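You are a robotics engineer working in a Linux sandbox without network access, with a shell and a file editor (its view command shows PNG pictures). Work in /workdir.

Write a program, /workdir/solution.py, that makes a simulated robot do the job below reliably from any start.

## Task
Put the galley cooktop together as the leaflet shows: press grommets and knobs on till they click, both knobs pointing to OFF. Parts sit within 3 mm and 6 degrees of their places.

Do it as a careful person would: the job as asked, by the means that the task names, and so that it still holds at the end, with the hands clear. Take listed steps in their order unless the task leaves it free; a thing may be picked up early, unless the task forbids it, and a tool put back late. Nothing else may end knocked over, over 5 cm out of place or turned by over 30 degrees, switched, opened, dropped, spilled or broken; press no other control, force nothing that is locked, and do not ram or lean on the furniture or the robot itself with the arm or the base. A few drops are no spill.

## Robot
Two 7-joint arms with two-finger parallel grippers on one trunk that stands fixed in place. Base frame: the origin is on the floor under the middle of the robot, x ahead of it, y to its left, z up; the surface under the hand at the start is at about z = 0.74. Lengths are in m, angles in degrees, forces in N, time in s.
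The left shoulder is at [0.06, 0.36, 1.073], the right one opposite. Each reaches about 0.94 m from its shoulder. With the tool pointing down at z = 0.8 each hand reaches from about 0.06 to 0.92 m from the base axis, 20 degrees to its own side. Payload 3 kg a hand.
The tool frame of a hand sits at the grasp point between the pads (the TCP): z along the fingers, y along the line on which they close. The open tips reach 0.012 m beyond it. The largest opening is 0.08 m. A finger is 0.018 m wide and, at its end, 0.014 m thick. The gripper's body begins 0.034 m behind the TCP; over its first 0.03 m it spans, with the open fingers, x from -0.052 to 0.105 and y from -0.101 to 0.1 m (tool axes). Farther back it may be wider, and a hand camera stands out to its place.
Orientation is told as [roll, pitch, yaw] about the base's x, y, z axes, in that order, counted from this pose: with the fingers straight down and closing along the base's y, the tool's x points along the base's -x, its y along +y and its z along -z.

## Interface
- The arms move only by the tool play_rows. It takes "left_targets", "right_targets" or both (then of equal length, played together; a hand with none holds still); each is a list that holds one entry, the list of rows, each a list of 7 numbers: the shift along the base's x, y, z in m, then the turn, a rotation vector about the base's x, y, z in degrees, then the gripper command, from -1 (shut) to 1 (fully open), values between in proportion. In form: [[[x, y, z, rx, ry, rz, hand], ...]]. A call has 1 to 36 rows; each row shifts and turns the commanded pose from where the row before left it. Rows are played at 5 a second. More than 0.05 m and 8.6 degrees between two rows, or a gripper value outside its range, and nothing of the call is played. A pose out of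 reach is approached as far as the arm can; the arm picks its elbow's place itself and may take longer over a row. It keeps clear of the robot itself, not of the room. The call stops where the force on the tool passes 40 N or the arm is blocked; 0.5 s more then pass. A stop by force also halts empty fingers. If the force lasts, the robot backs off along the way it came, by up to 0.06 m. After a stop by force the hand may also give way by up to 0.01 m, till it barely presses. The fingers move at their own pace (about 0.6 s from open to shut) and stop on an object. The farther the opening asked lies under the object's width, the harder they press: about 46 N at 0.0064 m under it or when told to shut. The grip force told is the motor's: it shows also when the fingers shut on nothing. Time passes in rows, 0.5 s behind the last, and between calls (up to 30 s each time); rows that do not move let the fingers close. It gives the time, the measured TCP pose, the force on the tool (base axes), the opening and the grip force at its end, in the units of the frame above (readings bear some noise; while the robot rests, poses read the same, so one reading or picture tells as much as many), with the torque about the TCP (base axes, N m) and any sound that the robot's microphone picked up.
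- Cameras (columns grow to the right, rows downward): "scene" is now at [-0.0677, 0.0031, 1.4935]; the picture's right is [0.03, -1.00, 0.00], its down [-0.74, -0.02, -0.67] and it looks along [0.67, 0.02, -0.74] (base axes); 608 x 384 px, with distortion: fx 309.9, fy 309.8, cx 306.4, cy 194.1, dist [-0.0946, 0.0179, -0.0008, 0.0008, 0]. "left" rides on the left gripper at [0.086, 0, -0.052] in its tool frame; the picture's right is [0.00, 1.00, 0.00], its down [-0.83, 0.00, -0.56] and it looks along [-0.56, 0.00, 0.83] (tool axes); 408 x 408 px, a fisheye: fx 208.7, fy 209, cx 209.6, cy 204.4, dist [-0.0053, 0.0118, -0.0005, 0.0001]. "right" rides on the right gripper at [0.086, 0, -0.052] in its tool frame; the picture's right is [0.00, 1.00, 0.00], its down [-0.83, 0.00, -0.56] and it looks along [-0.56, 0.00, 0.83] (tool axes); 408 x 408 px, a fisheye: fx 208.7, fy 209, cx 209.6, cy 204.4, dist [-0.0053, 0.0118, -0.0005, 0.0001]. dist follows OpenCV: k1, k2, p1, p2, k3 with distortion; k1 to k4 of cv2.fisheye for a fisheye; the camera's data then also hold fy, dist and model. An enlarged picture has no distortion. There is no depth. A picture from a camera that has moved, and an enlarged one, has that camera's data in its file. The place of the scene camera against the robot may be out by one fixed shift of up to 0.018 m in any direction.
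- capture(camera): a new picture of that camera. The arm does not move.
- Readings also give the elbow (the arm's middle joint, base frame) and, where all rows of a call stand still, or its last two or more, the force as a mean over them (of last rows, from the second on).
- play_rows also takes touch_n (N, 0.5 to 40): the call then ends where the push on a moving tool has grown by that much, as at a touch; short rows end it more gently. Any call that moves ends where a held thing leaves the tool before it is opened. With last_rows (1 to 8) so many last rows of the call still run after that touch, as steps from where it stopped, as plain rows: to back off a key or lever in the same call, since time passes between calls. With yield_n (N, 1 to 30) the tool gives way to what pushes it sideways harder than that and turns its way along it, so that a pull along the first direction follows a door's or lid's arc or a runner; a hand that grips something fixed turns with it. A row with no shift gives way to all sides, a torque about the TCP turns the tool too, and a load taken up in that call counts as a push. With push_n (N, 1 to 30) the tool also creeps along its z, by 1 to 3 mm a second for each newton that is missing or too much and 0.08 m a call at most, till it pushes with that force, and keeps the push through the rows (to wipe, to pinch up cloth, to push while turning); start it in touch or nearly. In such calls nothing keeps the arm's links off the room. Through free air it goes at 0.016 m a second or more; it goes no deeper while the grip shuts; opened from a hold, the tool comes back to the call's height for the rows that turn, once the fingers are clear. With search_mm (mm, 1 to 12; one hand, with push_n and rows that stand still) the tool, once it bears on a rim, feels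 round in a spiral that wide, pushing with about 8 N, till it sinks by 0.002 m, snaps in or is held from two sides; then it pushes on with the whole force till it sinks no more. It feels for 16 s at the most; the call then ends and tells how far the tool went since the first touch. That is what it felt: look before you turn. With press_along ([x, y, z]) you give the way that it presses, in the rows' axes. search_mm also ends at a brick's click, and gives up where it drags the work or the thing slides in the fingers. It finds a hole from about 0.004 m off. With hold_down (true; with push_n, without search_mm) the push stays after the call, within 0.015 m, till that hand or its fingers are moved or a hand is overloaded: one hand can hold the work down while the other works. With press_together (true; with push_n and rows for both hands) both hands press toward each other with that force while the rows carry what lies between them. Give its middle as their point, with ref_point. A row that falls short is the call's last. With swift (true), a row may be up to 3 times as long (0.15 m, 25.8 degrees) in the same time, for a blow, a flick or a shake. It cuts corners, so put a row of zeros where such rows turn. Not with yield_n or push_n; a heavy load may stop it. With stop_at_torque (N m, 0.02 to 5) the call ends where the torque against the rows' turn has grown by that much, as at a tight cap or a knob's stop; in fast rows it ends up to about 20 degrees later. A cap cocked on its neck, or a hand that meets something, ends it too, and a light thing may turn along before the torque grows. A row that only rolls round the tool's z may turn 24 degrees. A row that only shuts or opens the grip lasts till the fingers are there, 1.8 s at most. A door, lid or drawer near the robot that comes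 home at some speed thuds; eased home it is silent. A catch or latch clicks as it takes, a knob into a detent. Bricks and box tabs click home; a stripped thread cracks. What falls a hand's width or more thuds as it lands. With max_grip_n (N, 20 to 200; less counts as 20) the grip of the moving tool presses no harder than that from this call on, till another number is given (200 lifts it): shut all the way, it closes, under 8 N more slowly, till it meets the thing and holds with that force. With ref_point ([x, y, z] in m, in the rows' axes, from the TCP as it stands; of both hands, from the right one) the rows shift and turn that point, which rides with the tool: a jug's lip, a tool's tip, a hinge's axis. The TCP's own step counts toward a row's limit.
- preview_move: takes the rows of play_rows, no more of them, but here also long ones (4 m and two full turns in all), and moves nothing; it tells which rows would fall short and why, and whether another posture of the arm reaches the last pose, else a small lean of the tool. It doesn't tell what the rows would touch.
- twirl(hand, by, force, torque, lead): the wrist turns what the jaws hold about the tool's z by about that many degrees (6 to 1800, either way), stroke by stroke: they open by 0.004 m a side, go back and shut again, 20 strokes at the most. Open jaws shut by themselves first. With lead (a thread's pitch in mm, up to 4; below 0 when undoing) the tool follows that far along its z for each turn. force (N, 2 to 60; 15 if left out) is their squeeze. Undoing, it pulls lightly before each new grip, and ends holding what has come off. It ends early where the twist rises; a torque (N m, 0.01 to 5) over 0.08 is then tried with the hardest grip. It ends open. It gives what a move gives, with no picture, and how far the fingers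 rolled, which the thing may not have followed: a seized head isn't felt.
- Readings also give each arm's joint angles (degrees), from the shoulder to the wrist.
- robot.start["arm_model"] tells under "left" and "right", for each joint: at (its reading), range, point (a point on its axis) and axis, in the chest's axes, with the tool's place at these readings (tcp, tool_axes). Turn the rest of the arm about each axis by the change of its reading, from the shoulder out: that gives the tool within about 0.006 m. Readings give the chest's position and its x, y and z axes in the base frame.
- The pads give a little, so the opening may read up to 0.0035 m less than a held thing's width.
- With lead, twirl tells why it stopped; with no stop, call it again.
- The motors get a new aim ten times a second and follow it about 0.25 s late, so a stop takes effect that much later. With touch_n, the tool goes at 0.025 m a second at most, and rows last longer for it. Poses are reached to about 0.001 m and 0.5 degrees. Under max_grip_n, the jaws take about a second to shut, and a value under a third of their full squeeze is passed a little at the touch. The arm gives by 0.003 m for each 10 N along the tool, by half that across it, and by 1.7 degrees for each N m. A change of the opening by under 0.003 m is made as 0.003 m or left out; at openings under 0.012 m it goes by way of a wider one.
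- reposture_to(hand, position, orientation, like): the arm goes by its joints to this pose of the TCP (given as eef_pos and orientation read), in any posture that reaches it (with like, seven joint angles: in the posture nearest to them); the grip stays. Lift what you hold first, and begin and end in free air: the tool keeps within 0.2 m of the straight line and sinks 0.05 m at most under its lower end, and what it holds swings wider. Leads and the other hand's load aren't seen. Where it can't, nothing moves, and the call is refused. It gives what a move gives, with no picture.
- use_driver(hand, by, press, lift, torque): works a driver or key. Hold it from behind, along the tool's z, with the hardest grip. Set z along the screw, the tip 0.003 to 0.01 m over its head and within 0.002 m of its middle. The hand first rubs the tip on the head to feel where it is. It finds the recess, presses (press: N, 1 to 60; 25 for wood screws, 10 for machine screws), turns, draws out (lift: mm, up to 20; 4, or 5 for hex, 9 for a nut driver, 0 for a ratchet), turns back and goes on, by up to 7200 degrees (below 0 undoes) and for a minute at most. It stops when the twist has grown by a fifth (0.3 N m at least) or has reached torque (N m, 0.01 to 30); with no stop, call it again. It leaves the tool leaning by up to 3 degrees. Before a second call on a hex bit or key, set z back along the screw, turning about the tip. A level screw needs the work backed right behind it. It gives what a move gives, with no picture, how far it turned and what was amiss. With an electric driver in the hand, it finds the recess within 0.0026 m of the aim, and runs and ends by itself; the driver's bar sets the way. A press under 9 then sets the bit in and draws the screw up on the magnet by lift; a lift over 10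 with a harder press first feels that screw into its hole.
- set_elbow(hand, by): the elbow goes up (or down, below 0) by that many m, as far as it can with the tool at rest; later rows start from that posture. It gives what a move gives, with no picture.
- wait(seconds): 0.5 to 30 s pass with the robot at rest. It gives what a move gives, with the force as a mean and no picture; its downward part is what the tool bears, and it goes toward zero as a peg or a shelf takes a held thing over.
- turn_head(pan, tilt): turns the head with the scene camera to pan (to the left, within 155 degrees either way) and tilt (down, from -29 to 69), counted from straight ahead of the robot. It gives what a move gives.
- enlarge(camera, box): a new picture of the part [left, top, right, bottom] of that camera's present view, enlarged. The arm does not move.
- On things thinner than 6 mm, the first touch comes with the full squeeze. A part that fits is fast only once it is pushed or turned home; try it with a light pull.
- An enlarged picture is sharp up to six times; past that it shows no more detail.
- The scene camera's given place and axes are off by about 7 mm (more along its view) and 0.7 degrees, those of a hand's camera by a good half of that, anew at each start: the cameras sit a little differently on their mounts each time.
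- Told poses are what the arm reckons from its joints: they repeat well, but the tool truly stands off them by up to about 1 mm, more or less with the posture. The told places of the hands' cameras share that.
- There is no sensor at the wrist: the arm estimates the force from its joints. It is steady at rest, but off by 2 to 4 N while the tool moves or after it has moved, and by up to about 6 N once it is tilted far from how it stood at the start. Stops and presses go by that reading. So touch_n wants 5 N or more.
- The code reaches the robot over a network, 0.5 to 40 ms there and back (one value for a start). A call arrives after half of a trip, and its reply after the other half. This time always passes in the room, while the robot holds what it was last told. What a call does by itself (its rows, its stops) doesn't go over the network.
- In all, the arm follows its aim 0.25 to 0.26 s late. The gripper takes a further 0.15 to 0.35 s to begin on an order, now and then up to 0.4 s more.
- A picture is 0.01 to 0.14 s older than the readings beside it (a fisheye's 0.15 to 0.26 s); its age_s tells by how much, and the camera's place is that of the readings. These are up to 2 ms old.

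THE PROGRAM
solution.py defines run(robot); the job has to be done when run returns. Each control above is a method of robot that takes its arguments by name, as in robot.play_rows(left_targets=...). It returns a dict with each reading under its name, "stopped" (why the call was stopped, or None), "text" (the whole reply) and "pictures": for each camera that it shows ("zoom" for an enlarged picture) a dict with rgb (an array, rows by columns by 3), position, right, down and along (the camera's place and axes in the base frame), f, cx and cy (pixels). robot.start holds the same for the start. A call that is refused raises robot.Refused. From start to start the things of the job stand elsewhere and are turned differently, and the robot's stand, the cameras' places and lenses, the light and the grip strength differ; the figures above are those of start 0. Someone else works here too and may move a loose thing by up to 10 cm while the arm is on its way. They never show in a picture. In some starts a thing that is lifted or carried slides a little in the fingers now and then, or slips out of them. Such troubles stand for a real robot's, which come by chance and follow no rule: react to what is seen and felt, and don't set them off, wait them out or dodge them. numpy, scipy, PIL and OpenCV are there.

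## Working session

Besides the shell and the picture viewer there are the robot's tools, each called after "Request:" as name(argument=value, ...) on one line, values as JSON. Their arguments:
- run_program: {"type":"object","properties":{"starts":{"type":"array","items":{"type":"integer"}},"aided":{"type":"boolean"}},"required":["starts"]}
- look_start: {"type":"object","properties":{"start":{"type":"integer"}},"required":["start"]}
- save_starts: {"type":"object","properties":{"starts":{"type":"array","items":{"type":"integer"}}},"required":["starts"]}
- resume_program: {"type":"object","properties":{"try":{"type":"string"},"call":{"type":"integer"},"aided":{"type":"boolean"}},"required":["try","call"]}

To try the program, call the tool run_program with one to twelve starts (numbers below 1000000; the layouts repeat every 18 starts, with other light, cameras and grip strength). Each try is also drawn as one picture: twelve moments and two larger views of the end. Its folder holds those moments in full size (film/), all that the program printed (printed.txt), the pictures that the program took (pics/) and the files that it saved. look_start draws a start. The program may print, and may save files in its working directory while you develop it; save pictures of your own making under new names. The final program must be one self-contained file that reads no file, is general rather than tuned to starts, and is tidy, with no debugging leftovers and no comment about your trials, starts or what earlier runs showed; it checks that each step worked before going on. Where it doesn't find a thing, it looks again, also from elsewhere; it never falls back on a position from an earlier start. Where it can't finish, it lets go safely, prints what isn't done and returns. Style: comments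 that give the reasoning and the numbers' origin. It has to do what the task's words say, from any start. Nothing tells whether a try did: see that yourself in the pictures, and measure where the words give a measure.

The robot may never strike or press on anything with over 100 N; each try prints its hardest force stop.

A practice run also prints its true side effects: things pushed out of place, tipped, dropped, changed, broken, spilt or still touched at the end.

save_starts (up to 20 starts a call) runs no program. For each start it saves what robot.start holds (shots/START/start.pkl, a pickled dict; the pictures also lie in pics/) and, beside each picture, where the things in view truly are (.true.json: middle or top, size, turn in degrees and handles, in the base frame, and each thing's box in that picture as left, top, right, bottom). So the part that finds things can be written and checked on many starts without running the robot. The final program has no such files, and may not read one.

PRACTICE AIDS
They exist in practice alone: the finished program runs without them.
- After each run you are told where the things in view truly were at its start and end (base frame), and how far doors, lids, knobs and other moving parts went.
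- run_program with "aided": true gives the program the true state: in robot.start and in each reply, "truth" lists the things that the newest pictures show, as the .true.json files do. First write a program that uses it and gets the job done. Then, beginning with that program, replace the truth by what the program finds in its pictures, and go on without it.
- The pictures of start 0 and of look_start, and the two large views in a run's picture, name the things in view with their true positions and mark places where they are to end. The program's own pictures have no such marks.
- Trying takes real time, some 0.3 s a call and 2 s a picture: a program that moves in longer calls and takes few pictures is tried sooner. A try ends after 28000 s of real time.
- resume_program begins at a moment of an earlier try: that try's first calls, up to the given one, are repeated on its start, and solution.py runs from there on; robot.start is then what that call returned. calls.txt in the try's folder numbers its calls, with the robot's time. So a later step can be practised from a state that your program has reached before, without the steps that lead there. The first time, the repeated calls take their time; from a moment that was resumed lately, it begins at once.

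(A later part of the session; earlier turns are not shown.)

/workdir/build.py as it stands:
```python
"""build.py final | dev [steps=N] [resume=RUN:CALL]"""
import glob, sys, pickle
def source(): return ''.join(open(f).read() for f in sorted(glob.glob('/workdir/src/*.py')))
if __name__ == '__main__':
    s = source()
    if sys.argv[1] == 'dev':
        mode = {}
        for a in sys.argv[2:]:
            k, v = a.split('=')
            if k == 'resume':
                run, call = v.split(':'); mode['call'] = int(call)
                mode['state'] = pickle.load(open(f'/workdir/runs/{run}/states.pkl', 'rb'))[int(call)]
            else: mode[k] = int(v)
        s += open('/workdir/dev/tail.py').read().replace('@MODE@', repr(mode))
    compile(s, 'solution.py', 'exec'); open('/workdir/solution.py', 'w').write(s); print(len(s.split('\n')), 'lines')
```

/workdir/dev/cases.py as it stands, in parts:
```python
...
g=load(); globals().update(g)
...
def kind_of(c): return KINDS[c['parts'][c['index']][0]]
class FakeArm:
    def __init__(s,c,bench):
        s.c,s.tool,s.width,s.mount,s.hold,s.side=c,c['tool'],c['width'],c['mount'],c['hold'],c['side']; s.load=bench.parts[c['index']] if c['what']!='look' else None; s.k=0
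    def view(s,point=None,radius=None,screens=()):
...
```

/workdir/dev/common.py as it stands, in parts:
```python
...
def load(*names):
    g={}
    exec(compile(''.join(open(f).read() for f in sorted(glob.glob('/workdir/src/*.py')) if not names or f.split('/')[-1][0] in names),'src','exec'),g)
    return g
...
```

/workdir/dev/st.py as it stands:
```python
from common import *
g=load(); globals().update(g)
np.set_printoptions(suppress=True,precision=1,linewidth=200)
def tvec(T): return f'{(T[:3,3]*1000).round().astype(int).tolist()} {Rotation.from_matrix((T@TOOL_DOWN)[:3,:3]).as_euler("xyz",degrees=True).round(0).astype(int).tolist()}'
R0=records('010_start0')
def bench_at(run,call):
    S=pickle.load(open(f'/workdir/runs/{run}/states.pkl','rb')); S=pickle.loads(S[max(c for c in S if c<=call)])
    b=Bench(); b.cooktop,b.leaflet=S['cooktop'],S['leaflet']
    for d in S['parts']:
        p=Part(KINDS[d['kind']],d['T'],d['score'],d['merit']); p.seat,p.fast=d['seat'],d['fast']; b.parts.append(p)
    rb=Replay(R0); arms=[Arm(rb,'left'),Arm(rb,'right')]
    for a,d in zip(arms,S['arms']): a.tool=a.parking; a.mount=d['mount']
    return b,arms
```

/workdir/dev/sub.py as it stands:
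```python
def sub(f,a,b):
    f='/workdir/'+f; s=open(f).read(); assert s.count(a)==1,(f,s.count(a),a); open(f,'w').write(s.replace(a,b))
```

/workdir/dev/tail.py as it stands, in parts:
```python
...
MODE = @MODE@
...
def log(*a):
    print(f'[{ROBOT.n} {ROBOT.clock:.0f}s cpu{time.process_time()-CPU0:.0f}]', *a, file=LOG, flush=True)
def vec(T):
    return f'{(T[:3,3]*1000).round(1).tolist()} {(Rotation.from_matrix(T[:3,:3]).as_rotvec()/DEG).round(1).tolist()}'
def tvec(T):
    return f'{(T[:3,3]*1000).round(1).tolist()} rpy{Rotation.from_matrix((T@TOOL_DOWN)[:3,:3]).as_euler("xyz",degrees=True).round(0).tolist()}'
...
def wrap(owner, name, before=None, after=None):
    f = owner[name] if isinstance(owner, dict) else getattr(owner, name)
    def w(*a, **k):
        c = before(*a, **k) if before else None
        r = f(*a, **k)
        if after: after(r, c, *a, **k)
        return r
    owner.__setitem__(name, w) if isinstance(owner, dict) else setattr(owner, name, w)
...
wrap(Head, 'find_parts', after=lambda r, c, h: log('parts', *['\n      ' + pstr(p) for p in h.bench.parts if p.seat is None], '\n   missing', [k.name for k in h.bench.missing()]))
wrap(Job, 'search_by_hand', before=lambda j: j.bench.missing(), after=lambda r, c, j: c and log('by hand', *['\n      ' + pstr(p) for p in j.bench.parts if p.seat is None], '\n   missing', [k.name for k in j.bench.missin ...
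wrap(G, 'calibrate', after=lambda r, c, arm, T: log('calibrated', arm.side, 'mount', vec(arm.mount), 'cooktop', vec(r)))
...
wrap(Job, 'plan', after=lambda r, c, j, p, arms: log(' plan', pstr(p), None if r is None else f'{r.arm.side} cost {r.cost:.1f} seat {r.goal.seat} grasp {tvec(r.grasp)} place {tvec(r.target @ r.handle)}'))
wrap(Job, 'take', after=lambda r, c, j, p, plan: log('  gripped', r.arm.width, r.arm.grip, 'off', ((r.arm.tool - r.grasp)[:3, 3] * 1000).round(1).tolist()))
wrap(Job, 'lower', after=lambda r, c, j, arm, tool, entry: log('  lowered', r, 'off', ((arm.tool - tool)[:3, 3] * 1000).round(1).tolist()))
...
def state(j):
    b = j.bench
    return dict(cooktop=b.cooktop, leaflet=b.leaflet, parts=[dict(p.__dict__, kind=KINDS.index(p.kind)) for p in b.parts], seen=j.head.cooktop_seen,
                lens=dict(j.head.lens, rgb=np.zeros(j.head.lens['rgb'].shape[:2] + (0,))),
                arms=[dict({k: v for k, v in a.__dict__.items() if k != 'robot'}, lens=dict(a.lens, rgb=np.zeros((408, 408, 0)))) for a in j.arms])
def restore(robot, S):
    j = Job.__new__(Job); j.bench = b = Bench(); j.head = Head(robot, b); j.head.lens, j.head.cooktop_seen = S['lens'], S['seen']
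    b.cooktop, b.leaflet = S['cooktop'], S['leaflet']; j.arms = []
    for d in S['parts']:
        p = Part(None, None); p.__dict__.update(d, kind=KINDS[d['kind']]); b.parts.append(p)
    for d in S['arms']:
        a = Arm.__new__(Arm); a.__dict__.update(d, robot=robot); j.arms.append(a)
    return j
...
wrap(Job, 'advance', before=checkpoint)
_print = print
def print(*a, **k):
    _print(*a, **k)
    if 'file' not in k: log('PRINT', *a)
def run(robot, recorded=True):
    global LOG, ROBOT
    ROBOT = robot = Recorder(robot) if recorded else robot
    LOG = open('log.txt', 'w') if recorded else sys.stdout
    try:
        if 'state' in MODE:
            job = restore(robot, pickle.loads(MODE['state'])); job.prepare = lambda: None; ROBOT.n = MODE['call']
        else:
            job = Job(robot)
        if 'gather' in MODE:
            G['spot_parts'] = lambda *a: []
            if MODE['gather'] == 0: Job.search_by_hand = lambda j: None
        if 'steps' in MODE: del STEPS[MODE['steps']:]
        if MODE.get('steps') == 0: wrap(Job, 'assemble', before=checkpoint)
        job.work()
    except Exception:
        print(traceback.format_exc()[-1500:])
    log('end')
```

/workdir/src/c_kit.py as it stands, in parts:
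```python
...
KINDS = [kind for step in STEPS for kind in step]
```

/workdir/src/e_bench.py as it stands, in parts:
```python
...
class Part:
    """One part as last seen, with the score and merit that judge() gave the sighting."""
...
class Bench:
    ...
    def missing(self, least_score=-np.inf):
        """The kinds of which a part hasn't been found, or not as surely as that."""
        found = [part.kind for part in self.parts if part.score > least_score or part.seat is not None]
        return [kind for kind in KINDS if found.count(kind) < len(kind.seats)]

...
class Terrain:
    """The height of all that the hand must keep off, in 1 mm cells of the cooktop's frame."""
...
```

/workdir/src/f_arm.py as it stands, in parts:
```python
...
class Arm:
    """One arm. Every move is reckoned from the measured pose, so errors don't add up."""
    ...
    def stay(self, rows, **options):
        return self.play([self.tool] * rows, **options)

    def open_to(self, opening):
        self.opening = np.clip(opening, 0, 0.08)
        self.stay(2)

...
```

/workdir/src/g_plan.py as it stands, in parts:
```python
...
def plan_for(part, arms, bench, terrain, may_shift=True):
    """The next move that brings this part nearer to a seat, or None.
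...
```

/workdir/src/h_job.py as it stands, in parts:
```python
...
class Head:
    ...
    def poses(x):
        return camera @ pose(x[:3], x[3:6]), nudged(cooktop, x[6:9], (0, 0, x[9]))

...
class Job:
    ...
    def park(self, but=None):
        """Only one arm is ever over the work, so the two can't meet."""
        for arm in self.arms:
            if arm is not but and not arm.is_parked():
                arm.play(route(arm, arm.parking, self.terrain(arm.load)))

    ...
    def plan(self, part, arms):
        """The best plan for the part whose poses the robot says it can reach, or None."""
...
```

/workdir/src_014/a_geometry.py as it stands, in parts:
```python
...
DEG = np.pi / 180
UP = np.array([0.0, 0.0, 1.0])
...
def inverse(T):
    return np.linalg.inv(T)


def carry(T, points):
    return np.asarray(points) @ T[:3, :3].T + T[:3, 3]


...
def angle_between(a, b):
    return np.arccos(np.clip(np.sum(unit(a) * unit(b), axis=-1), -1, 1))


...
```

```bash
cd /workdir/dev; export OMP_NUM_THREADS=1; python - <<'EOF'
from sub import sub
f='dev/tail.py'
sub(f,"before=lambda j: j.bench.missing(), after=lambda r, c, j: c and","before=lambda j, k: set(k) & set(j.bench.missing()), after=lambda r, c, j, k: c and")
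sub(f,"log('  gripped', r.arm.width, r.arm.grip, 'off', ((r.arm.tool - r.grasp)[:3, 3] * 1000).round(1).tolist()))","log('  gripped', plan.arm.width, plan.arm.squeeze, 'off', ((plan.arm.tool - plan.grasp)[:3, 3] * 1000).round(1).tolist()))")
sub(f,"lens=dict(a.lens, rgb=np.zeros((408, 408, 0))))","grip=None, load=None, lens=dict(a.lens, rgb=np.zeros((408, 408, 0))))")
sub(f,"seen=j.head.cooktop_seen,","seen=j.head.cooktop_seen,\n                blanks=[dict(p.__dict__, kind=KINDS.index(p.kind)) for p in b.blanks],")
sub(f,"""    for d in S['arms']:""","""    for d in S.get('blanks', []):
        p = Part(None, None); p.__dict__.update(d, kind=KINDS[d['kind']]); b.blanks.append(p)
    for d in S['arms']:""")
sub(f,"Job.search_by_hand = lambda j: None","Job.search_by_hand = lambda j, k: None")
sub(f,"_print = print\n","""class Enough(Exception): pass
COUNT = dict(survey=0, drops=0)
def capped(j, kinds):
    COUNT['survey'] += 1
    if COUNT['survey'] > MODE.get('cap', 99): j.park(); raise Enough()
wrap(Job, 'survey', before=capped)
wrap(Head, 'follow_cooktop', before=lambda h: h.bench.cooktop, after=lambda r, c, h: c is not h.bench.cooktop and log('cooktop moved to', vec(h.bench.cooktop)))
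if 'drop' in MODE:
    _play = Arm.play; RNG = []
    def play(arm, poses, **o):
        if not RNG: RNG.append(np.random.default_rng(int(abs(ROBOT.start['pictures']['scene']['position'][0]) * 1e6)))
        if arm.load is None or len(poses) < 6 or o or sys._getframe(1).f_code.co_name != 'travel' or COUNT['drops'] >= MODE.get('drops', 3) or RNG[0].random() > MODE['drop'] / 100:
            return _play(arm, poses, **o)
        k = RNG[0].integers(2, len(poses)); COUNT['drops'] += 1; was = arm.opening
        if k: _play(arm, poses[:k])
        log('FORCED DROP', arm.load.kind.name, tvec(arm.tool)); arm.opening = min(arm.width + 0.01, 0.08); _play(arm, poses[k:k + 2]); arm.open_to(was); arm.stay(2)
        return 'dropped'
    Arm.play = play
_print = print
""")
sub('dev/cases.py',"s.load=bench.parts[c['index']] if c['what']!='look' else None; s.k=0","s.load=bench.parts[c['index']] if c['what']!='look' else None; s.k=0; s.grip=min(kind_of(c).grips,key=lambda g:abs(g.width-c['width']))")
EOF
cd ..; python build.py dev cap=4; cat dev/L; cat dev/knobs.py; cd dev; python knobs.py | tail -30
```

```text
1974 lines
#!/bin/bash
# L RUN FROM TO : compact log between call numbers
grep -v '^      ' /workdir/runs/$1/log.txt | grep -v '== advance\|^   missing \[\]\| parts $\|leaflet' | sed -E 's/ cpu[0-9]+//; s/ merit-?[0-9]+//; s/\.0([],])/\1/g; s/-0([],])/0\1/g; s/, /,/g; s/  +/ /g; s/play_rows //' | awk -v a=${2:-0} -v b=${3:-9999} '{ if (match($0,/^\[[0-9]+/)) n=substr($0,2,RLENGTH-1)+0; if (n>=a && n<=b) print }' | cut -c1-${W:-190}
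from cases import *
C=[c for c in all_cases() if kind_of(c).name=='knob' and c['what']!='drift']
ims=[]
for c in C:
    if c['run'] in('014_start45',) and c['call']>350: continue
    ok,T,v=rerun(c); e=errors(c,T); s=judge(kind_of(c),T,v)[0]
    print(c['run'],c['call'],c['what'],ok,f'{s:.2f}',e and (e[0],round(e[1],1),round(e[2],1)))
    im=draw(g,v,[(kind_of(c).shape,T)] if 'd' in sys.argv else [],1); cv2.putText(im,f"{c['run'][-2:]} {c['call']}",(4,16),0,.5,(0,255,0),1); ims.append(im)
mos(ims[:20],'m.png',5)Traceback (most recent call last):
  File "/workdir/dev/knobs.py", line 6, in <module>
    ok,T,v=rerun(c); e=errors(c,T); s=judge(kind_of(c),T,v)[0]
                       ~~~~~~^^^^^
  File "/workdir/dev/cases.py", line 22, in errors
    yaw=np.arctan2(T[1,0],T[0,0])/DEG-90-t['yaw']; per=360/k.symmetry; yaw=0 if k.round else (yaw+per/2)%per-per/2
                                                           ^^^^^^^^^^
AttributeError: 'Kind' object has no attribute 'symmetry'
```

```bash
cd /workdir/dev; export OMP_NUM_THREADS=1; sed -i 's/360\/k.symmetry/360\/len(k.turns)/' cases.py; python knobs.py | sed 's/np.float64//g; s/array//g' | tail -40; cat > t2.py <<'EOF'
from st import *
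for run,call in (('014_start37',24),('014_start48',85)):
    b,arms=bench_at(run,call)
    for p in b.parts:
        if p.kind.name=='grommet' and p.seat is None:
            pl=plan_for(p,arms,b,Terrain(b,[q for q in b.parts if q is not p]))
            print(run,(carry(inverse(b.cooktop),p.middle)*1000).round(),round(angle_between(p.T[:3,2],UP)/DEG), pl and (pl.arm.side,round(pl.cost,1),pl.grip.width,pl.goal.seat,tvec(pl.grasp),tvec(pl.target@pl.handle)))
EOF
python t2.py
```

```text
013_start20 336 look True 1.19 (([-1.3, -0.5, -0.3]), (0.3), (-3.0))
013_start20 343 load True 1.51 (([ 0.3, -1.2, -0. ]), (-0.1), (0.4))
013_start20 349 look True 1.74 (([ 0.2, -0.9, -0. ]), (0.1), (0.1))
013_start20 361 look True 1.07 (([ 0.9,  0.1, -0.5]), (0.1), (-0.7))
013_start20 368 load True 0.60 (([ 1.8, -0.1, -0. ]), (0.2), (0.7))
013_start20 375 look True 1.11 (([ 1.6, -0.3,  0.2]), (0.4), (1.2))
014_start39 302 look True 1.45 (([ 0.3, -0. , -0. ]), (0.0), (4.2))
014_start39 309 load True 1.79 (([ 1.5,  1.1, -0.3]), (0.5), (0.3))
014_start39 315 look True 1.28 (([ 1.2,  1.6, -0. ]), (0.1), (0.2))
014_start39 323 look True 1.18 (([-0.5,  1.1, -0.4]), (0.4), (0.1))
014_start39 330 load True 1.57 (([-1. ,  0.9, -0.1]), (0.2), (0.6))
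014_start39 336 look True 1.41 (([-0.5,  0.1, -0.3]), (0.4), (0.3))
014_start41 327 look True 0.94 (([-1.5,  1.7, -0.5]), (0.3), (-6.4))
014_start41 334 load True 1.29 (([-1. ,  1.3, -1.5]), (-0.5), (0.7))
014_start41 341 look True 1.00 (([-1.3,  1. , -1.9]), (0.2), (0.1))
014_start41 349 look True 0.83 (([-1.2, -0.1, -0.5]), (0.5), (0.1))
014_start41 356 load True 0.81 (([-1. , -0.3, -1.4]), (0.7), (-2.2))
014_start41 362 look True 1.45 (([-1.8, -0. , -1.4]), (0.4), (0.7))
014_start45 338 look True 1.11 (([-1.1,  2.5, -1. ]), (0.8), (-4.0))
014_start45 345 load True 0.93 (([ 0.7,  0.1, -0.9]), (0.6), (-0.5))
014_start37 [ -88. -200.  -39.] 0 ('left', np.float64(2.5), 0.017, 2, '[321, -73, 771] [0, 0, -90]', '[501, -13, 811] [0, 0, -60]')
014_start37 [ 164. -359.  -39.] 0 ('right', np.float64(2.1), 0.017, 3, '[573, -230, 771] [0, 0, 30]', '[384, 105, 811] [0, 0, 75]')
014_start37 [-153. -423.  -39.] 0 ('right', np.float64(6.7), 0.017, 0, '[253, -290, 771] [0, 10, -45]', '[499, 150, 812] [0, 10, 75]')
014_start37 [  29. -437.  -47.] 77 ('right', np.float64(6.9), 0.017, None, '[429, -312, 759] [15, 3, 12]', '[344, 120, 814] [0, -10, 60]')
014_start48 [ -28. -439.  -47.] 180 ('right', np.float64(10.3), 0.017, None, '[633, -412, 756] [0, 50, -90]', '[598, 26, 814] [0, -20, 60]')
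```

```bash
cd /workdir; python build.py dev cap=4
```

```text
1974 lines
```

Request:
run_program(starts=[36,37,44,45,48,53,46,47], aided=true)

```text
start 36: the program ran to its end; ended at 468 s after 399 calls; force stops 0; side effects: none; picture: runs/016_start36/film.png
truly, at the start (base frame, m): pan support middle [0.537, 0.349, 0.772], turned -70.0 degrees; pan support middle [0.718, 0.248, 0.772], turned 27.0 degrees; large burner crown middle [0.798, -0.411, 0.754], turned 103.0 degrees; large burner disc middle [0.795, -0.292, 0.753], turned -147.0 degrees; small burner crown middle [0.443, -0.431, 0.754], turned 89.0 degrees; small burner disc middle [0.625, -0.345, 0.756], turned -90.0 degrees; knob bezel middle [0.675, -0.24, 0.753], turned -26.0 degrees; knob bezel middle [0.555, -0.34, 0.753], turned -90.0 degrees; rubber grommet middle [0.549, -0.465, 0.748], turned -172.0 degrees; rubber grommet middle [0.535, -0.224, 0.758], turned -152.0 degrees; rubber grommet middle [0.672, -0.38, 0.758], turned 161.0 degrees; rubber grommet middle [0.722, -0.449, 0.758], turned 83.0 degrees; cooktop knob middle [0.61, -0.262, 0.762], turned -15.0 degrees; cooktop knob middle [0.469, -0.267, 0.762], turned 141.0 degrees; cooktop body middle [0.61, -0.02, 0.783], turned -90.0 degrees; cooktop kit board middle [0.62, -0.02, 0.75], turned -90.0 degrees
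truly, at the end (base frame, m): pan support middle [0.642, -0.102, 0.821], turned -180.0 degrees; pan support middle [0.642, 0.062, 0.821], turned 0.0 degrees; large burner crown middle [0.643, 0.062, 0.809], turned 91.0 degrees; large burner disc middle [0.643, 0.062, 0.821], turned -180.0 degrees; small burner crown middle [0.643, -0.102, 0.809], turned 168.0 degrees; small burner disc middle [0.643, -0.102, 0.821], turned -60.0 degrees; knob bezel middle [0.525, 0.04, 0.801], turned -57.0 degrees; knob bezel middle [0.524, -0.08, 0.801], turned -74.0 degrees; rubber grommet middle [0.7, 0.005, 0.798], turned -93.0 degrees; rubber grommet middle [0.585, -0.044, 0.798], turned 161.0 degrees; rubber grommet middle [0.7, -0.159, 0.798], turned 112.0 degrees; rubber grommet middle [0.585, 0.12, 0.798], turned 168.0 degrees; cooktop knob middle [0.524, -0.08, 0.819], turned -90.0 degrees; cooktop knob middle [0.524, 0.04, 0.819], turned -90.0 degrees
Looking round again: the pan support slipped out of the left hand.
Looking round again: there is no way to take the bezel.
The cooktop is put together.

start 37: the program ran to its end; ended at 378 s after 218 calls; force stops 0; side effects: none; picture: runs/016_start37/film.png
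truly, at the start (base frame, m): pan support middle [0.334, 0.491, 0.772], turned -94.0 degrees; pan support middle [0.553, 0.446, 0.772], turned 112.0 degrees; large burner crown middle [0.601, -0.137, 0.75], turned -148.0 degrees; large burner disc middle [0.492, -0.119, 0.756], turned 4.0 degrees; small burner crown middle [0.418, -0.123, 0.759], turned -75.0 degrees; small burner disc middle [0.425, -0.195, 0.756], turned -90.0 degrees; knob bezel middle [0.248, 0.045, 0.751], turned -91.0 degrees; knob bezel middle [0.355, -0.19, 0.753], turned -90.0 degrees; rubber grommet middle [0.257, -0.293, 0.758], turned -8.0 degrees; rubber grommet middle [0.322, -0.07, 0.758], turned 159.0 degrees; rubber grommet middle [0.44, -0.308, 0.748], turned 89.0 degrees; rubber grommet middle [0.574, -0.229, 0.758], turned -121.0 degrees; cooktop knob middle [0.272, -0.118, 0.762], turned -159.0 degrees; cooktop knob middle [0.247, -0.238, 0.759], turned 125.0 degrees; cooktop body middle [0.41, 0.13, 0.783], turned -90.0 degrees; cooktop kit board middle [0.42, 0.13, 0.75], turned -90.0 degrees
truly, at the end (base frame, m): pan support middle [0.334, 0.491, 0.772], turned -94.0 degrees; pan support middle [0.553, 0.446, 0.772], turned 112.0 degrees; large burner crown middle [0.601, -0.137, 0.75], turned -148.0 degrees; large burner disc middle [0.492, -0.119, 0.756], turned 4.0 degrees; small burner crown middle [0.418, -0.123, 0.759], turned -75.0 degrees; small burner disc middle [0.425, -0.195, 0.756], turned -90.0 degrees; knob bezel middle [0.248, 0.045, 0.751], turned -91.0 degrees; knob bezel middle [0.355, -0.19, 0.753], turned -90.0 degrees; rubber grommet middle [0.385, 0.105, 0.799], turned 77.0 degrees; rubber grommet middle [0.5, -0.01, 0.798], turned -164.0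 degrees; rubber grommet middle [0.38, 0.011, 0.806], turned -45.0 degrees; rubber grommet middle [0.499, 0.04, 0.806], turned -105.0 degrees; cooktop knob middle [0.272, -0.118, 0.762], turned -159.0 degrees; cooktop knob middle [0.247, -0.238, 0.759], turned 125.0 degrees; galley cooktop leaflet middle [0.763, 0.137, 0.873], turned -88.0 degrees; cooktop body middle [0.41, 0.13, 0.783], turned -90.0 degrees
Looking round again: there is no way to take the grommet.
Looking round again: the grommet isn't where it was seen.
Looking round again: the right arm can't get to its goal.
Looking round again: the left arm can't get to its goal.
Looking round again: the left arm can't get to its goal.
Traceback (most recent call last):
  File "solution.py", line 1833, in assemble
    self.advance(kinds)
    ~~~~~~~~~~~~^^^^^^^
  File "solution.py", line 1892, in w
    r = f(*a, **k)
  File "solution.py", line 1808, in advance
    return self.press(part)
           ~~~~~~~~~~^^^^^^
  File "solution.py", line 1892, in w
    r = f(*a, **k)
  File "solution.py", line 1765, in press
    self.travel(arm, raised(tool, 0.016))
    ~~~~~~~~~~~^^^^^^^^^^^^^^^^^^^^^^^^^^
  File "solution.py", line 1560, in travel
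    raise Trouble(f"the {arm.side} arm can't get to its goal")
<run_path>.Trouble: the left arm can't get to its goal

During handling of the above exception, another exception occurred:

Traceback (most recent call last):
  File "solution.py", line 1970, in run
    job.work()
    ~~~~~~~~^^
  File "solution.py", line 1847, in work
    self.assemble()
    ~~~~~~~~~~~~~^^
  File "solution.py", line 1840, in assemble
    self.survey(kinds)
    ~~~~~~~~~~~^^^^^^^
  File "solution.py", line 1891, in w
    c = before(*a, **k) if before else None
        ~~~~~~^^^^^^^^^
  File "solution.py", line 1938, in capped
    if COUNT['survey'] > MODE.get('cap', 99): j.park(); raise Enough()
                                                        ^^^^^^^^^^^^^^
<run_path>.Enough

start 44: the program ran to its end; ended at 529 s after 429 calls; force stops 1, the hardest at 40 N; side effects: none; picture: runs/016_start44/film.png
truly, at the start (base frame, m): pan support middle [0.379, 0.319, 0.772], turned 177.0 degrees; pan support middle [0.599, 0.293, 0.772], turned 119.0 degrees; large burner crown middle [0.613, -0.254, 0.759], turned -113.0 degrees; large burner disc middle [0.586, -0.347, 0.756], turned -169.0 degrees; small burner crown middle [0.512, -0.27, 0.759], turned -97.0 degrees; small burner disc middle [0.475, -0.345, 0.756], turned -90.0 degrees; knob bezel middle [0.405, -0.255, 0.753], turned -90.0 degrees; knob bezel middle [0.405, -0.34, 0.753], turned -90.0 degrees; rubber grommet middle [0.355, -0.415, 0.759], turned -90.0 degrees; rubber grommet middle [0.39, -0.385, 0.757], turned -174.0 degrees; rubber grommet middle [0.457, -0.462, 0.749], turned 85.0 degrees; rubber grommet middle [0.649, -0.323, 0.749], turned -81.0 degrees; cooktop knob middle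 [0.295, -0.02, 0.759], turned -57.0 degrees; cooktop knob middle [0.306, -0.354, 0.762], turned 121.0 degrees; cooktop body middle [0.46, -0.02, 0.783], turned -90.0 degrees; cooktop kit board middle [0.47, -0.02, 0.75], turned -90.0 degrees
truly, at the end (base frame, m): pan support middle [0.493, 0.062, 0.821], turned 180.0 degrees; pan support middle [0.493, -0.102, 0.821], turned 90.0 degrees; large burner crown middle [0.492, 0.062, 0.809], turned -127.0 degrees; large burner disc middle [0.492, 0.062, 0.821], turned 170.0 degrees; small burner crown middle [0.492, -0.102, 0.809], turned -158.0 degrees; small burner disc middle [0.492, -0.102, 0.821], turned -59.0 degrees; knob bezel middle [0.374, 0.04, 0.801], turned -106.0 degrees; knob bezel middle [0.374, -0.08, 0.801], turned -94.0 degrees; rubber grommet middle [0.435, -0.044, 0.798], turned -50.0 degrees; rubber grommet middle [0.435, 0.12, 0.798], turned -56.0 degrees; rubber grommet middle [0.55, 0.005, 0.798], turned -137.0 degrees; rubber grommet middle [0.55, -0.159, 0.798], turned -35.0 degrees; cooktop knob middle [0.374, -0.08, 0.819], turned -90.0 degrees; cooktop knob middle [0.374, 0.04, 0.819], turned -90.0 degrees
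Trying from elsewhere: the left camera doesn't show the pads and the cooktop clearly.
Looking round again: the small burner crown isn't where it was seen.
Looking round again: the large burner disc slipped out of the right hand.
Looking round again: the knob doesn't sit right.
The cooktop is put together.

start 45: the program ran to its end; ended at 456 s after 372 calls; force stops 0; side effects: none; picture: runs/016_start45/film.png
truly, at the start (base frame, m): pan support middle [0.573, 0.517, 0.768], turned -131.0 degrees; pan support middle [0.765, 0.446, 0.772], turned -128.0 degrees; large burner crown middle [0.769, -0.119, 0.759], turned 3.0 degrees; large burner disc middle [0.826, -0.285, 0.756], turned -33.0 degrees; small burner crown middle [0.678, -0.117, 0.759], turned 37.0 degrees; small burner disc middle [0.675, -0.195, 0.756], turned -90.0 degrees; knob bezel middle [0.605, -0.105, 0.753], turned -90.0 degrees; knob bezel middle [0.605, -0.19, 0.753], turned -90.0 degrees; rubber grommet middle [0.65, -0.284, 0.758], turned -157.0 degrees; rubber grommet middle [0.522, -0.309, 0.749], turned -53.0 degrees; rubber grommet middle [0.553, -0.234, 0.757], turned 10.0 degrees; rubber grommet middle [0.832, -0.162, 0.758], turned -90.0 degrees; cooktop knob middle [0.523, -0.089, 0.762], turned 93.0 degrees; cooktop knob middle [0.494, -0.202, 0.758], turned 25.0 degrees; cooktop body middle [0.66, 0.13, 0.783], turned -90.0 degrees; cooktop kit board middle [0.67, 0.13, 0.75], turned -90.0 degrees
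truly, at the end (base frame, m): pan support middle [0.692, 0.212, 0.821], turned -90.0 degrees; pan support middle [0.692, 0.048, 0.821], turned 180.0 degrees; large burner crown middle [0.693, 0.212, 0.809], turned -56.0 degrees; large burner disc middle [0.692, 0.212, 0.821], turned 12.0 degrees; small burner crown middle [0.692, 0.048, 0.809], turned 23.0 degrees; small burner disc middle [0.693, 0.048, 0.821], turned -61.0 degrees; knob bezel middle [0.575, 0.07, 0.801], turned -59.0 degrees; knob bezel middle [0.575, 0.19, 0.801], turned -60.0 degrees; rubber grommet middle [0.635, 0.105, 0.798], turned -107.0 degrees; rubber grommet middle [0.75, -0.01, 0.798], turned -31.0 degrees; rubber grommet middle [0.75, 0.154, 0.798], turned 6.0 degrees; rubber grommet middle [0.635, 0.269, 0.798], turned -135.0 degrees; cooktop knob middle [0.574, 0.19, 0.819], turned -90.0 degrees; cooktop knob middle [0.574, 0.07, 0.819], turned -90.0 degrees
Looking round again: the grommet doesn't sit right.
The cooktop is put together.

start 48: the program ran to its end; ended at 522 s after 389 calls; force stops 0; side effects: none; picture: runs/016_start48/film.png
truly, at the start (base frame, m): pan support middle [0.589, 0.359, 0.772], turned -91.0 degrees; pan support middle [0.756, 0.327, 0.772], turned 20.0 degrees; large burner crown middle [0.785, -0.253, 0.759], turned 92.0 degrees; large burner disc middle [0.846, -0.342, 0.753], turned 155.0 degrees; small burner crown middle [0.689, -0.209, 0.759], turned 147.0 degrees; small burner disc middle [0.675, -0.295, 0.756], turned -90.0 degrees; knob bezel middle [0.602, -0.224, 0.753], turned -73.0 degrees; knob bezel middle [0.605, -0.29, 0.753], turned -90.0 degrees; rubber grommet middle [0.505, -0.41, 0.749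], turned 17.0 degrees; rubber grommet middle [0.633, -0.41, 0.749], turned 45.0 degrees; rubber grommet middle [0.706, -0.397, 0.758], turned -156.0 degrees; rubber grommet middle [0.831, -0.172, 0.758], turned 119.0 degrees; cooktop knob middle [0.494, -0.15, 0.758], turned 95.0 degrees; cooktop knob middle [0.535, -0.29, 0.762], turned -125.0 degrees; cooktop body middle [0.66, 0.03, 0.783], turned -90.0 degrees; cooktop kit board middle [0.67, 0.03, 0.75], turned -90.0 degrees
truly, at the end (base frame, m): pan support middle [0.693, 0.112, 0.821], turned -90.0 degrees; pan support middle [0.692, -0.051, 0.821], turned 0.0 degrees; large burner crown middle [0.693, 0.112, 0.809], turned 159.0 degrees; large burner disc middle [0.692, 0.112, 0.821], turned -174.0 degrees; small burner crown middle [0.692, -0.052, 0.809], turned 117.0 degrees; small burner disc middle [0.693, -0.052, 0.821], turned -76.0 degrees; knob bezel middle [0.574, 0.09, 0.801], turned -74.0 degrees; knob bezel middle [0.574, -0.03, 0.801], turned -91.0 degrees; rubber grommet middle [0.635, 0.17, 0.798], turned 15.0 degrees; rubber grommet middle [0.635, 0.006, 0.798], turned -75.0 degrees; rubber grommet middle [0.75, -0.109, 0.798], turned -179.0 degrees; rubber grommet middle [0.75, 0.055, 0.798], turned 129.0 degrees; cooktop knob middle [0.574, 0.09, 0.819], turned -90.0 degrees; cooktop knob middle [0.574, -0.03, 0.819], turned -90.0 degrees
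Looking round again: the large burner crown slipped out of the right hand.
The cooktop is put together.

start 53: the program ran to its end; ended at 608 s after 454 calls; force stops 0; side effects: none; picture: runs/016_start53/film.png
truly, at the start (base frame, m): pan support middle [0.344, 0.428, 0.772], turned -177.0 degrees; pan support middle [0.535, 0.404, 0.772], turned 122.0 degrees; large burner crown middle [0.597, -0.212, 0.754], turned 158.0 degrees; large burner disc middle [0.584, -0.075, 0.756], turned 2.0 degrees; small burner crown middle [0.425, -0.155, 0.759], turned -90.0 degrees; small burner disc middle [0.425, -0.245, 0.756], turned -90.0 degrees; knob bezel middle [0.356, -0.354, 0.752], turned -3.0 degrees; knob bezel middle [0.25, -0.353, 0.75], turned 25.0 degrees; rubber grommet middle [0.305, -0.315, 0.759], turned -90.0 degrees; rubber grommet middle [0.365, -0.202, 0.758], turned -91.0 degrees; rubber grommet middle [0.449, -0.369, 0.748], turned 155.0 degrees; rubber grommet middle [0.562, -0.338, 0.758], turned -8.0 degrees; cooktop knob middle [0.244, 0.096, 0.758], turned -88.0 degrees; cooktop knob middle [0.274, -0.25, 0.762], turned -116.0 degrees; cooktop body middle [0.41, 0.08, 0.783], turned -90.0 degrees; cooktop kit board middle [0.42, 0.08, 0.75], turned -90.0 degrees
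truly, at the end (base frame, m): pan support middle [0.442, 0.162, 0.821], turned 0.0 degrees; pan support middle [0.442, -0.002, 0.821], turned 90.0 degrees; large burner crown middle [0.443, 0.162, 0.809], turned -124.0 degrees; large burner disc middle [0.443, 0.162, 0.821], turned -73.0 degrees; small burner crown middle [0.442, -0.002, 0.809], turned -74.0 degrees; small burner disc middle [0.442, -0.002, 0.821], turned -75.0 degrees; knob bezel middle [0.324, 0.14, 0.801], turned 146.0 degrees; knob bezel middle [0.325, 0.02, 0.801], turned -131.0 degrees; rubber grommet middle [0.5, 0.104, 0.798], turned -46.0 degrees; rubber grommet middle [0.5, -0.06, 0.798], turned -77.0 degrees; rubber grommet middle [0.385, 0.22, 0.798], turned 149.0 degrees; rubber grommet middle [0.385, 0.056, 0.798], turned 57.0 degrees; cooktop knob middle [0.324, 0.14, 0.819], turned -90.0 degrees; cooktop knob middle [0.324, 0.02, 0.819], turned -90.0 degrees
Looking round again: a part is missing.
Looking round again: the left arm was held up on its way.
The cooktop is put together.

start 46: the program ran to its end; ended at 484 s after 402 calls; force stops 1, the hardest at 40 N; side effects: none; picture: runs/016_start46/film.png
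truly, at the start (base frame, m): pan support middle [0.433, 0.384, 0.772], turned 179.0 degrees; pan support middle [0.588, 0.47, 0.772], turned -82.0 degrees; large burner crown middle [0.682, -0.159, 0.759], turned -2.0 degrees; large burner disc middle [0.61, -0.195, 0.756], turned -90.0 degrees; small burner crown middle [0.534, -0.132, 0.759], turned 12.0 degrees; small burner disc middle [0.525, -0.195, 0.756], turned -90.0 degrees; knob bezel middle [0.455, -0.105, 0.753], turned -90.0 degrees; knob bezel middle [0.447, -0.202, 0.753], turned 92.0 degrees; rubber grommet middle [0.508, -0.066, 0.758], turned -57.0 degrees; rubber grommet middle [0.393, -0.287, 0.758], turned 80.0 degrees; rubber grommet middle [0.494, -0.314, 0.748], turned -178.0 degrees; rubber grommet middle [0.582, -0.317, 0.748], turned 1.0 degrees; cooktop knob middle [0.385, -0.105, 0.762], turned -40.0 degrees; cooktop knob middle [0.366, -0.194, 0.762], turned -60.0 degrees; cooktop body middle [0.51, 0.13, 0.783], turned -90.0 degrees; cooktop kit board middle [0.52, 0.13, 0.75], turned -90.0 degrees
truly, at the end (base frame, m): pan support middle [0.543, 0.048, 0.821], turned 180.0 degrees; pan support middle [0.542, 0.212, 0.821], turned -90.0 degrees; large burner crown middle [0.542, 0.211, 0.809], turned 28.0 degrees; large burner disc middle [0.543, 0.211, 0.821], turned -46.0 degrees; small burner crown middle [0.543, 0.048, 0.809], turned 12.0 degrees; small burner disc middle [0.543, 0.048, 0.821], turned -75.0 degrees; knob bezel middle [0.425, 0.07, 0.801], turned -75.0 degrees; knob bezel middle [0.424, 0.189, 0.801], turned 137.0 degrees; rubber grommet middle [0.485, 0.269, 0.798], turned -107.0 degrees; rubber grommet middle [0.6, 0.154, 0.798], turned 119.0 degrees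; rubber grommet middle [0.6, -0.01, 0.798], turned 102.0 degrees; rubber grommet middle [0.485, 0.105, 0.798], turned -135.0 degrees; cooktop knob middle [0.424, 0.07, 0.819], turned -90.0 degrees; cooktop knob middle [0.424, 0.19, 0.819], turned -90.0 degrees
Looking round again: the grommet isn't where it was seen.
The cooktop is put together.

start 47: the program ran to its end; ended at 473 s after 392 calls; force stops 1, the hardest at 40 N; side effects: none; picture: runs/016_start47/film.png
truly, at the start (base frame, m): pan support middle [0.309, 0.377, 0.772], turned -66.0 degrees; pan support middle [0.569, 0.424, 0.772], turned -47.0 degrees; large burner crown middle [0.581, -0.02, 0.759], turned 176.0 degrees; large burner disc middle [0.501, -0.182, 0.756], turned -119.0 degrees; small burner crown middle [0.425, -0.155, 0.759], turned -90.0 degrees; small burner disc middle [0.425, -0.245, 0.756], turned -90.0 degrees; knob bezel middle [0.425, -0.352, 0.752], turned 142.0 degrees; knob bezel middle [0.355, -0.24, 0.753], turned -90.0 degrees; rubber grommet middle [0.278, -0.339, 0.758], turned 8.0 degrees; rubber grommet middle [0.339, -0.371, 0.748], turned -169.0 degrees; rubber grommet middle [0.234, -0.288, 0.748], turned -97.0 degrees; rubber grommet middle [0.57, -0.174, 0.758], turned -104.0 degrees; cooktop knob middle [0.243, -0.204, 0.758], turned -72.0 degrees; cooktop knob middle [0.344, -0.138, 0.762], turned 86.0 degrees; cooktop body middle [0.41, 0.08, 0.783], turned -90.0 degrees; cooktop kit board middle [0.42, 0.08, 0.75], turned -90.0 degrees
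truly, at the end (base frame, m): pan support middle [0.442, 0.162, 0.821], turned -90.0 degrees; pan support middle [0.443, -0.002, 0.821], turned -90.0 degrees; large burner crown middle [0.443, 0.162, 0.809], turned 68.0 degrees; large burner disc middle [0.443, 0.162, 0.821], turned -104.0 degrees; small burner crown middle [0.442, -0.002, 0.809], turned -108.0 degrees; small burner disc middle [0.442, -0.002, 0.821], turned -61.0 degrees; knob bezel middle [0.324, 0.14, 0.801], turned -54.0 degrees; knob bezel middle [0.325, 0.02, 0.801], turned -75.0 degrees; rubber grommet middle [0.385, 0.055, 0.798], turned 102.0 degrees; rubber grommet middle [0.5, 0.104, 0.798], turned -15.0 degrees; rubber grommet middle [0.385, 0.219, 0.798], turned -85.0 degrees; rubber grommet middle [0.5, -0.06, 0.798], turned -107.0 degrees; cooktop knob middle [0.324, 0.14, 0.819], turned -90.0 degrees; cooktop knob middle [0.324, 0.02, 0.819], turned -90.0 degrees
The cooktop is put together.
```

```bash
cd /workdir/dev; W=260 ./L 016_start37
```

```text
[6 8s] cooktop [410.3,112.7,797] [0,0,0.2]
[17 44s] calibrated left mount [-5,1.5,3] [0.1,-0.2,0.1] cooktop [410.1,129.5,796.8] [0,0,0.1]
[22 54s] calibrated right mount [-0.4,-5.6,9.2] [0,0.2,0] cooktop [410.5,130.3,797.2] [0,0,-0.3]
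[24 54s] plan grommet mid[437.7,-307.2,750.7] tilt77 right cost 14.6 seat None grasp [437.6,-310.1,761.6] rpy[15,-16,6] place [509.5,34.3,809.8] rpy[0,60,-30]
[27 59s] look True score 1.30 grommet mid[438.5,-308.7,748.3] tilt77 moved [0.8,-1.5,-2.4]
[27 59s] plan grommet mid[438.5,-308.7,748.3] tilt77 None
[27 59s] plan grommet mid[438.5,-308.7,748.3] tilt77 None
[27 59s] PRINT Looking round again: there is no way to take the grommet.
[36 64s] plan grommet mid[438.5,-308.7,748.3] tilt77 None
[38 64s] plan grommet mid[321.8,-70,757.9] tilt0 left cost 2.5 seat 2 grasp [321.8,-73,770.9] rpy[0,0,-90] place [501,-12.4,811] rpy[0,0,-60]
[41 101s] look True score 0.81 grommet mid[321.7,-70.3,757.9] tilt0 moved [-0.1,-0.3,0]
[43 101s] plan grommet mid[321.7,-70.3,757.9] tilt0 left cost -0.1 seat 2 grasp [321.7,-73.3,770.9] rpy[0,0,-90] place [501,-12.4,811] rpy[0,0,-60]
[46 106s] gripped 0.0154 2.2 off [0.3,0.1,-0.5]
[49 109s] load True score 1.18 w 0.0154 shift [-0.7,0.1,-0.1] turn [-0.4,-0.2,0]
[50 109s] drift [-0.3,-1.1,0.3] 0.09
[52 111s] lowered True off [0.2,-0.3,-0.5]
[55 114s] look True score 1.33 grommet mid[499.5,-10.8,799.4] tilt0 moved [0.3,0.2,1.1]
[55 114s] offset 1.1 mm 0.0 deg
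[55 114s] press grommet mid[499.5,-9.8,798] tilt0
[59 119s] ! {'push_n': 30,'press_along': [0,0,-1]} None snap 
[60 120s] plan grommet mid[438.5,-308.7,748.3] tilt77 None
[63 127s] plan grommet mid[573.7,-229.5,757.8] tilt0 right cost 2.1 seat 3 grasp [573.8,-229.5,770.8] rpy[0,0,30] place [384.7,105.4,811] rpy[0,0,75]
[66 131s] look False score -1.37 grommet mid[573.7,-229.5,757.8] tilt0 moved [0,0,0]
[66 131s] PRINT Looking round again: the grommet isn't where it was seen.
[77 136s] plan grommet mid[525,-169.4,757.8] tilt90 left cost 16.3 seat None grasp [521.2,-164.8,767.1] rpy[0,30,129] place [312.2,125.4,812.4] rpy[0,-60,30]
[81 178s] look True score 0.88 grommet mid[526.4,-168.6,757.5] tilt90 moved [1.4,0.8,-0.3]
[82 178s] ! preview_move {} None left hand would fall short: row 2,3,4,5,6,7,8,9,10 (row 2: joint 7 at its end (1 is at the shoulder); short by 0.001 m and 5.0 degrees; another posture of the arm reaches the last pose)
[83 178s] ! preview_move {} None left hand would fall short: row 2,3,4,5,6 (row 2: joint 7 at its end (1 is at the shoulder); short by 0.001 m and 13.0 degrees; another posture of the arm reaches the last pose)
[84 178s] ! preview_move {} None left hand would fall short: row 2,3,4,5,6 (row 2: joint 7 at its end (1 is at the shoulder); short by 0.002 m and 17.0 degrees; another posture of the arm reaches the last pose)
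[85 178s] ! preview_move {} None left hand would fall short: row 4,5,6,7,8,9,10 (row 4: joint 7 at its end (1 is at the shoulder); short by 0.006 m and 20.0 degrees; another posture of the arm reaches the last pose)
[86 178s] ! preview_move {} None left hand would fall short: row 4,5,6,7,8,9,10 (row 4: joint 7 at its end (1 is at the shoulder); short by 0.003 m and 13.0 degrees; another posture of the arm reaches the last pose)
[87 178s] ! preview_move {} None left hand would fall short: row 4,5,6,7,8,9,10 (row 4: joint 7 at its end (1 is at the shoulder); short by 0.007 m and 26.0 degrees; another posture of the arm reaches the last pose)
[88 178s] ! preview_move {} None left hand would fall short: row 7,8,9,10 (row 7: joint 2,7 at its end (1 is at the shoulder); short by 0.006 m and 10.0 degrees; another posture of the arm reaches the last pose)
[89 178s] ! preview_move {} None left hand would fall short: row 3,4,5,6,7,8 (row 3: joint 7 at its end (1 is at the shoulder); short by 0.005 m and 23.0 degrees; another posture of the arm reaches the last pose)
[89 178s] plan grommet mid[526.4,-168.6,757.5] tilt90 None
[92 199s] plan grommet mid[526.4,-168.6,757.5] tilt90 right cost 14.8 seat None grasp [521,-162,765.3] rpy[0,30,129] place [507.9,39.7,815] rpy[0,-60,180]
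[96 206s] look True score 0.89 grommet mid[524.5,-168.5,757.5] tilt90 moved [-1.9,0.1,0]
[99 208s] ! preview_move {} None right hand would fall short: row 16,17,18,19,20 (row 16: the arm would meet the other arm; short by 0.029 m and 9.0 degrees; no clear posture reaches the last pose from here; it does with the tool turned by [14,-21,-16] degrees
[102 209s] plan grommet mid[524.5,-168.5,757.5] tilt90 right cost 12.1 seat None grasp [519.2,-161.9,765.4] rpy[0,30,128] place [507.9,39.7,815] rpy[0,-60,180]
[105 213s] gripped 0.0154 2.1 off [0.1,0.1,-0.2]
[107 214s] ! preview_move {} None right hand would fall short: row 16 (row 16: the arm would meet the other arm; short by 0.017 m and 8.0 degrees; another posture of the arm reaches the last pose)
[107 214s] PRINT Looking round again: the right arm can't get to its goal.
[114 223s] look False score 0.00 grommet mid[499.4,40,806.3] tilt0 moved [0,0,0]
[127 261s] plan grommet mid[437.2,-307,751.1] tilt78 right cost 18.0 seat None grasp [436.8,-310,761.9] rpy[15,-17,7] place [509.6,94.3,809.8] rpy[0,60,-30]
[131 266s] look True score 1.27 grommet mid[438.6,-308.9,748.5] tilt78 moved [1.4,-1.9,-2.5]
[134 268s] plan grommet mid[438.6,-308.9,748.5] tilt78 right cost 7.9 seat None grasp [440.1,-312,758.8] rpy[9,17,93] place [348.9,124.2,815] rpy[0,0,77]
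[138 274s] look True score 1.04 grommet mid[439,-308.7,748.4] tilt78 moved [0.4,0.2,-0.1]
[141 275s] plan grommet mid[439,-308.7,748.4] tilt78 right cost 4.1 seat None grasp [440.5,-311.8,758.7] rpy[9,17,93] place [348.9,124.2,815] rpy[0,0,77]
[144 279s] gripped 0.0162 3.8 off [0.5,0.2,0.5]
[151 287s] look True score 0.88 grommet mid[350.1,128.3,805.5] tilt91 moved [-0.1,-1.1,-0.1]
[154 290s] ! preview_move {} None right hand would fall short: row 19 (row 19: the arm would meet the other arm; short by 0.034 m and 2.0 degrees; no clear posture reaches the last pose from here; it does with the tool turned by [10,-6,-10] degrees about the b
[157 291s] plan grommet mid[350.1,128.3,805.5] tilt91 right cost 18.6 seat None grasp [343,129.9,815.8] rpy[0,51,167] place [385.2,1,813.5] rpy[0,-40,120]
[161 296s] look True score 0.86 grommet mid[349.2,129,805.7] tilt90 moved [-0.9,0.7,0.2]
[164 298s] plan grommet mid[349.2,129,805.7] tilt90 right cost 13.4 seat None grasp [342.3,130.4,816.1] rpy[0,50,168] place [385.2,1,813.5] rpy[0,-40,120]
[167 302s] gripped 0.0142 5.8 off [0,-0.5,-0.4]
[174 311s] look True score 1.48 grommet mid[379.5,11.1,805.8] tilt0 moved [-0.9,0.9,-0.2]
[176 312s] ! preview_move {} None right hand would fall short: row 7,8,9,10 (row 7: joint 4 at its end (1 is at the shoulder); short by 0.005 m and 1.0 degrees; another posture of the arm reaches the last pose)
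[178 317s] ! preview_move {} None left hand would fall short: row 1,2,3,4,5,6,7,8,9,10 (row 1: joint 7 at its end (1 is at the shoulder); short by 0.073 m and 12.0 degrees; another posture of the arm reaches the last pose)
[179 317s] ! preview_move {} None left hand would fall short: row 1,2,3,4,5,6,7,8,9,10 (row 1: joint 7 at its end (1 is at the shoulder); short by 0.075 m and 16.0 degrees; another posture of the arm reaches the last pose)
[180 317s] ! preview_move {} None left hand would fall short: row 1,2,3,4,5,6,7,8,9,10 (row 1: joint 7 at its end (1 is at the shoulder); short by 0.068 m and 8.0 degrees; another posture of the arm reaches the last pose)
[182 319s] ! preview_move {} None right hand would fall short: row 7,8,9,10 (row 7: the arm would meet the robot's body; short by 0.046 m and 8.0 degrees; another posture of the arm reaches the last pose)
[185 320s] plan grommet mid[256.6,-292.8,758.2] tilt0 right cost 8.5 seat 3 grasp [256,-292.9,773] rpy[0,30,15] place [384.7,104.7,812.8] rpy[0,30,90]
[189 325s] look True score 1.43 grommet mid[257,-293.4,758.2] tilt0 moved [0.4,-0.7,0.1]
[192 326s] plan grommet mid[257,-293.4,758.2] tilt0 right cost 6.0 seat 3 grasp [256.4,-293.6,773] rpy[0,30,15] place [384.7,104.7,812.8] rpy[0,30,90]
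[195 330s] gripped 0.014 6.1 off [-0.2,0.5,0.2]
[199 334s] load True score 1.06 w 0.014 shift [-0.1,-0.2,0.1] turn [0.5,0.2,0.2]
[200 334s] drift [0.1,0.1,0.4] -0.24
[202 337s] lowered True off [-0.6,0.4,0.9]
[205 339s] look True score 1.19 grommet mid[384,105.4,799.9] tilt0 moved [-0.9,-0.1,1.4]
[205 339s] offset 1.7 mm 0.0 deg
[205 339s] press grommet mid[384.7,105.4,798] tilt0
[207 345s] ! preview_move {} None left hand would fall short: row 1,2,3,4,5,6,7,8,9,10,11,12,13,14,15,16,17,18,19,20 (row 1: joint 7 at its end (1 is at the shoulder); short by 0.015 m and 8.0 degrees; another posture of the arm reaches the last pose)
[207 345s] PRINT Looking round again: the left arm can't get to its goal.
[216 346s] press grommet mid[384.7,105.4,798] tilt0
[217 346s] ! preview_move {} None left hand would fall short: row 1,2,3,4,5,6,7,8,9,10,11,12,13,14,15,16 (row 1: joint 7 at its end (1 is at the shoulder); short by 0.019 m and 8.0 degrees; another posture of the arm reaches the last pose)
[217 346s] PRINT Looking round again: the left arm can't get to its goal.
[218 378s] PRINT Traceback (most recent call last):
 File "solution.py",line 1833,in assemble
 self.advance(kinds)
 ~~~~~~~~~~~~^^^^^^^
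 File "solution.py",line 1892,in w
 r = f(*a,**k)
 File "solution.py",line 1808,in advance
 return self.press(part)
 File "solution.py",line 1892,in w
 r = f(*a,**k)
 File "solution.py",line 1765,in press
 self.travel(arm,raised(tool,0.016))
 ~~~~~~~~~~~^^^^^^^^^^^^^^^^^^^^^^^^^^
 File "solution.py",line 1560,in travel
 raise Trouble(f"the {arm.side} arm can't get to its goal")
<run_path>.Trouble: the left arm can't get to its goal

During handling of the above exception,another exception occurred:

Traceback (most recent call last):
 File "solution.py",line 1970,in run
 job.work()
 ~~~~~~~~^^
 File "solution.py",line 1847,in work
 self.assemble()
 ~~~~~~~~~~~~~^^
 File "solution.py",line 1840,in assemble
 self.survey(kinds)
 ~~~~~~~~~~~^^^^^^^
 File "solution.py",line 1891,in w
 c = before(*a,**k) if before else None
 File "solution.py",line 1938,in capped
 if COUNT['survey'] > MODE.get('cap',99): j.park(); raise Enough()
<run_path>.Enough

[218 378s] end
```

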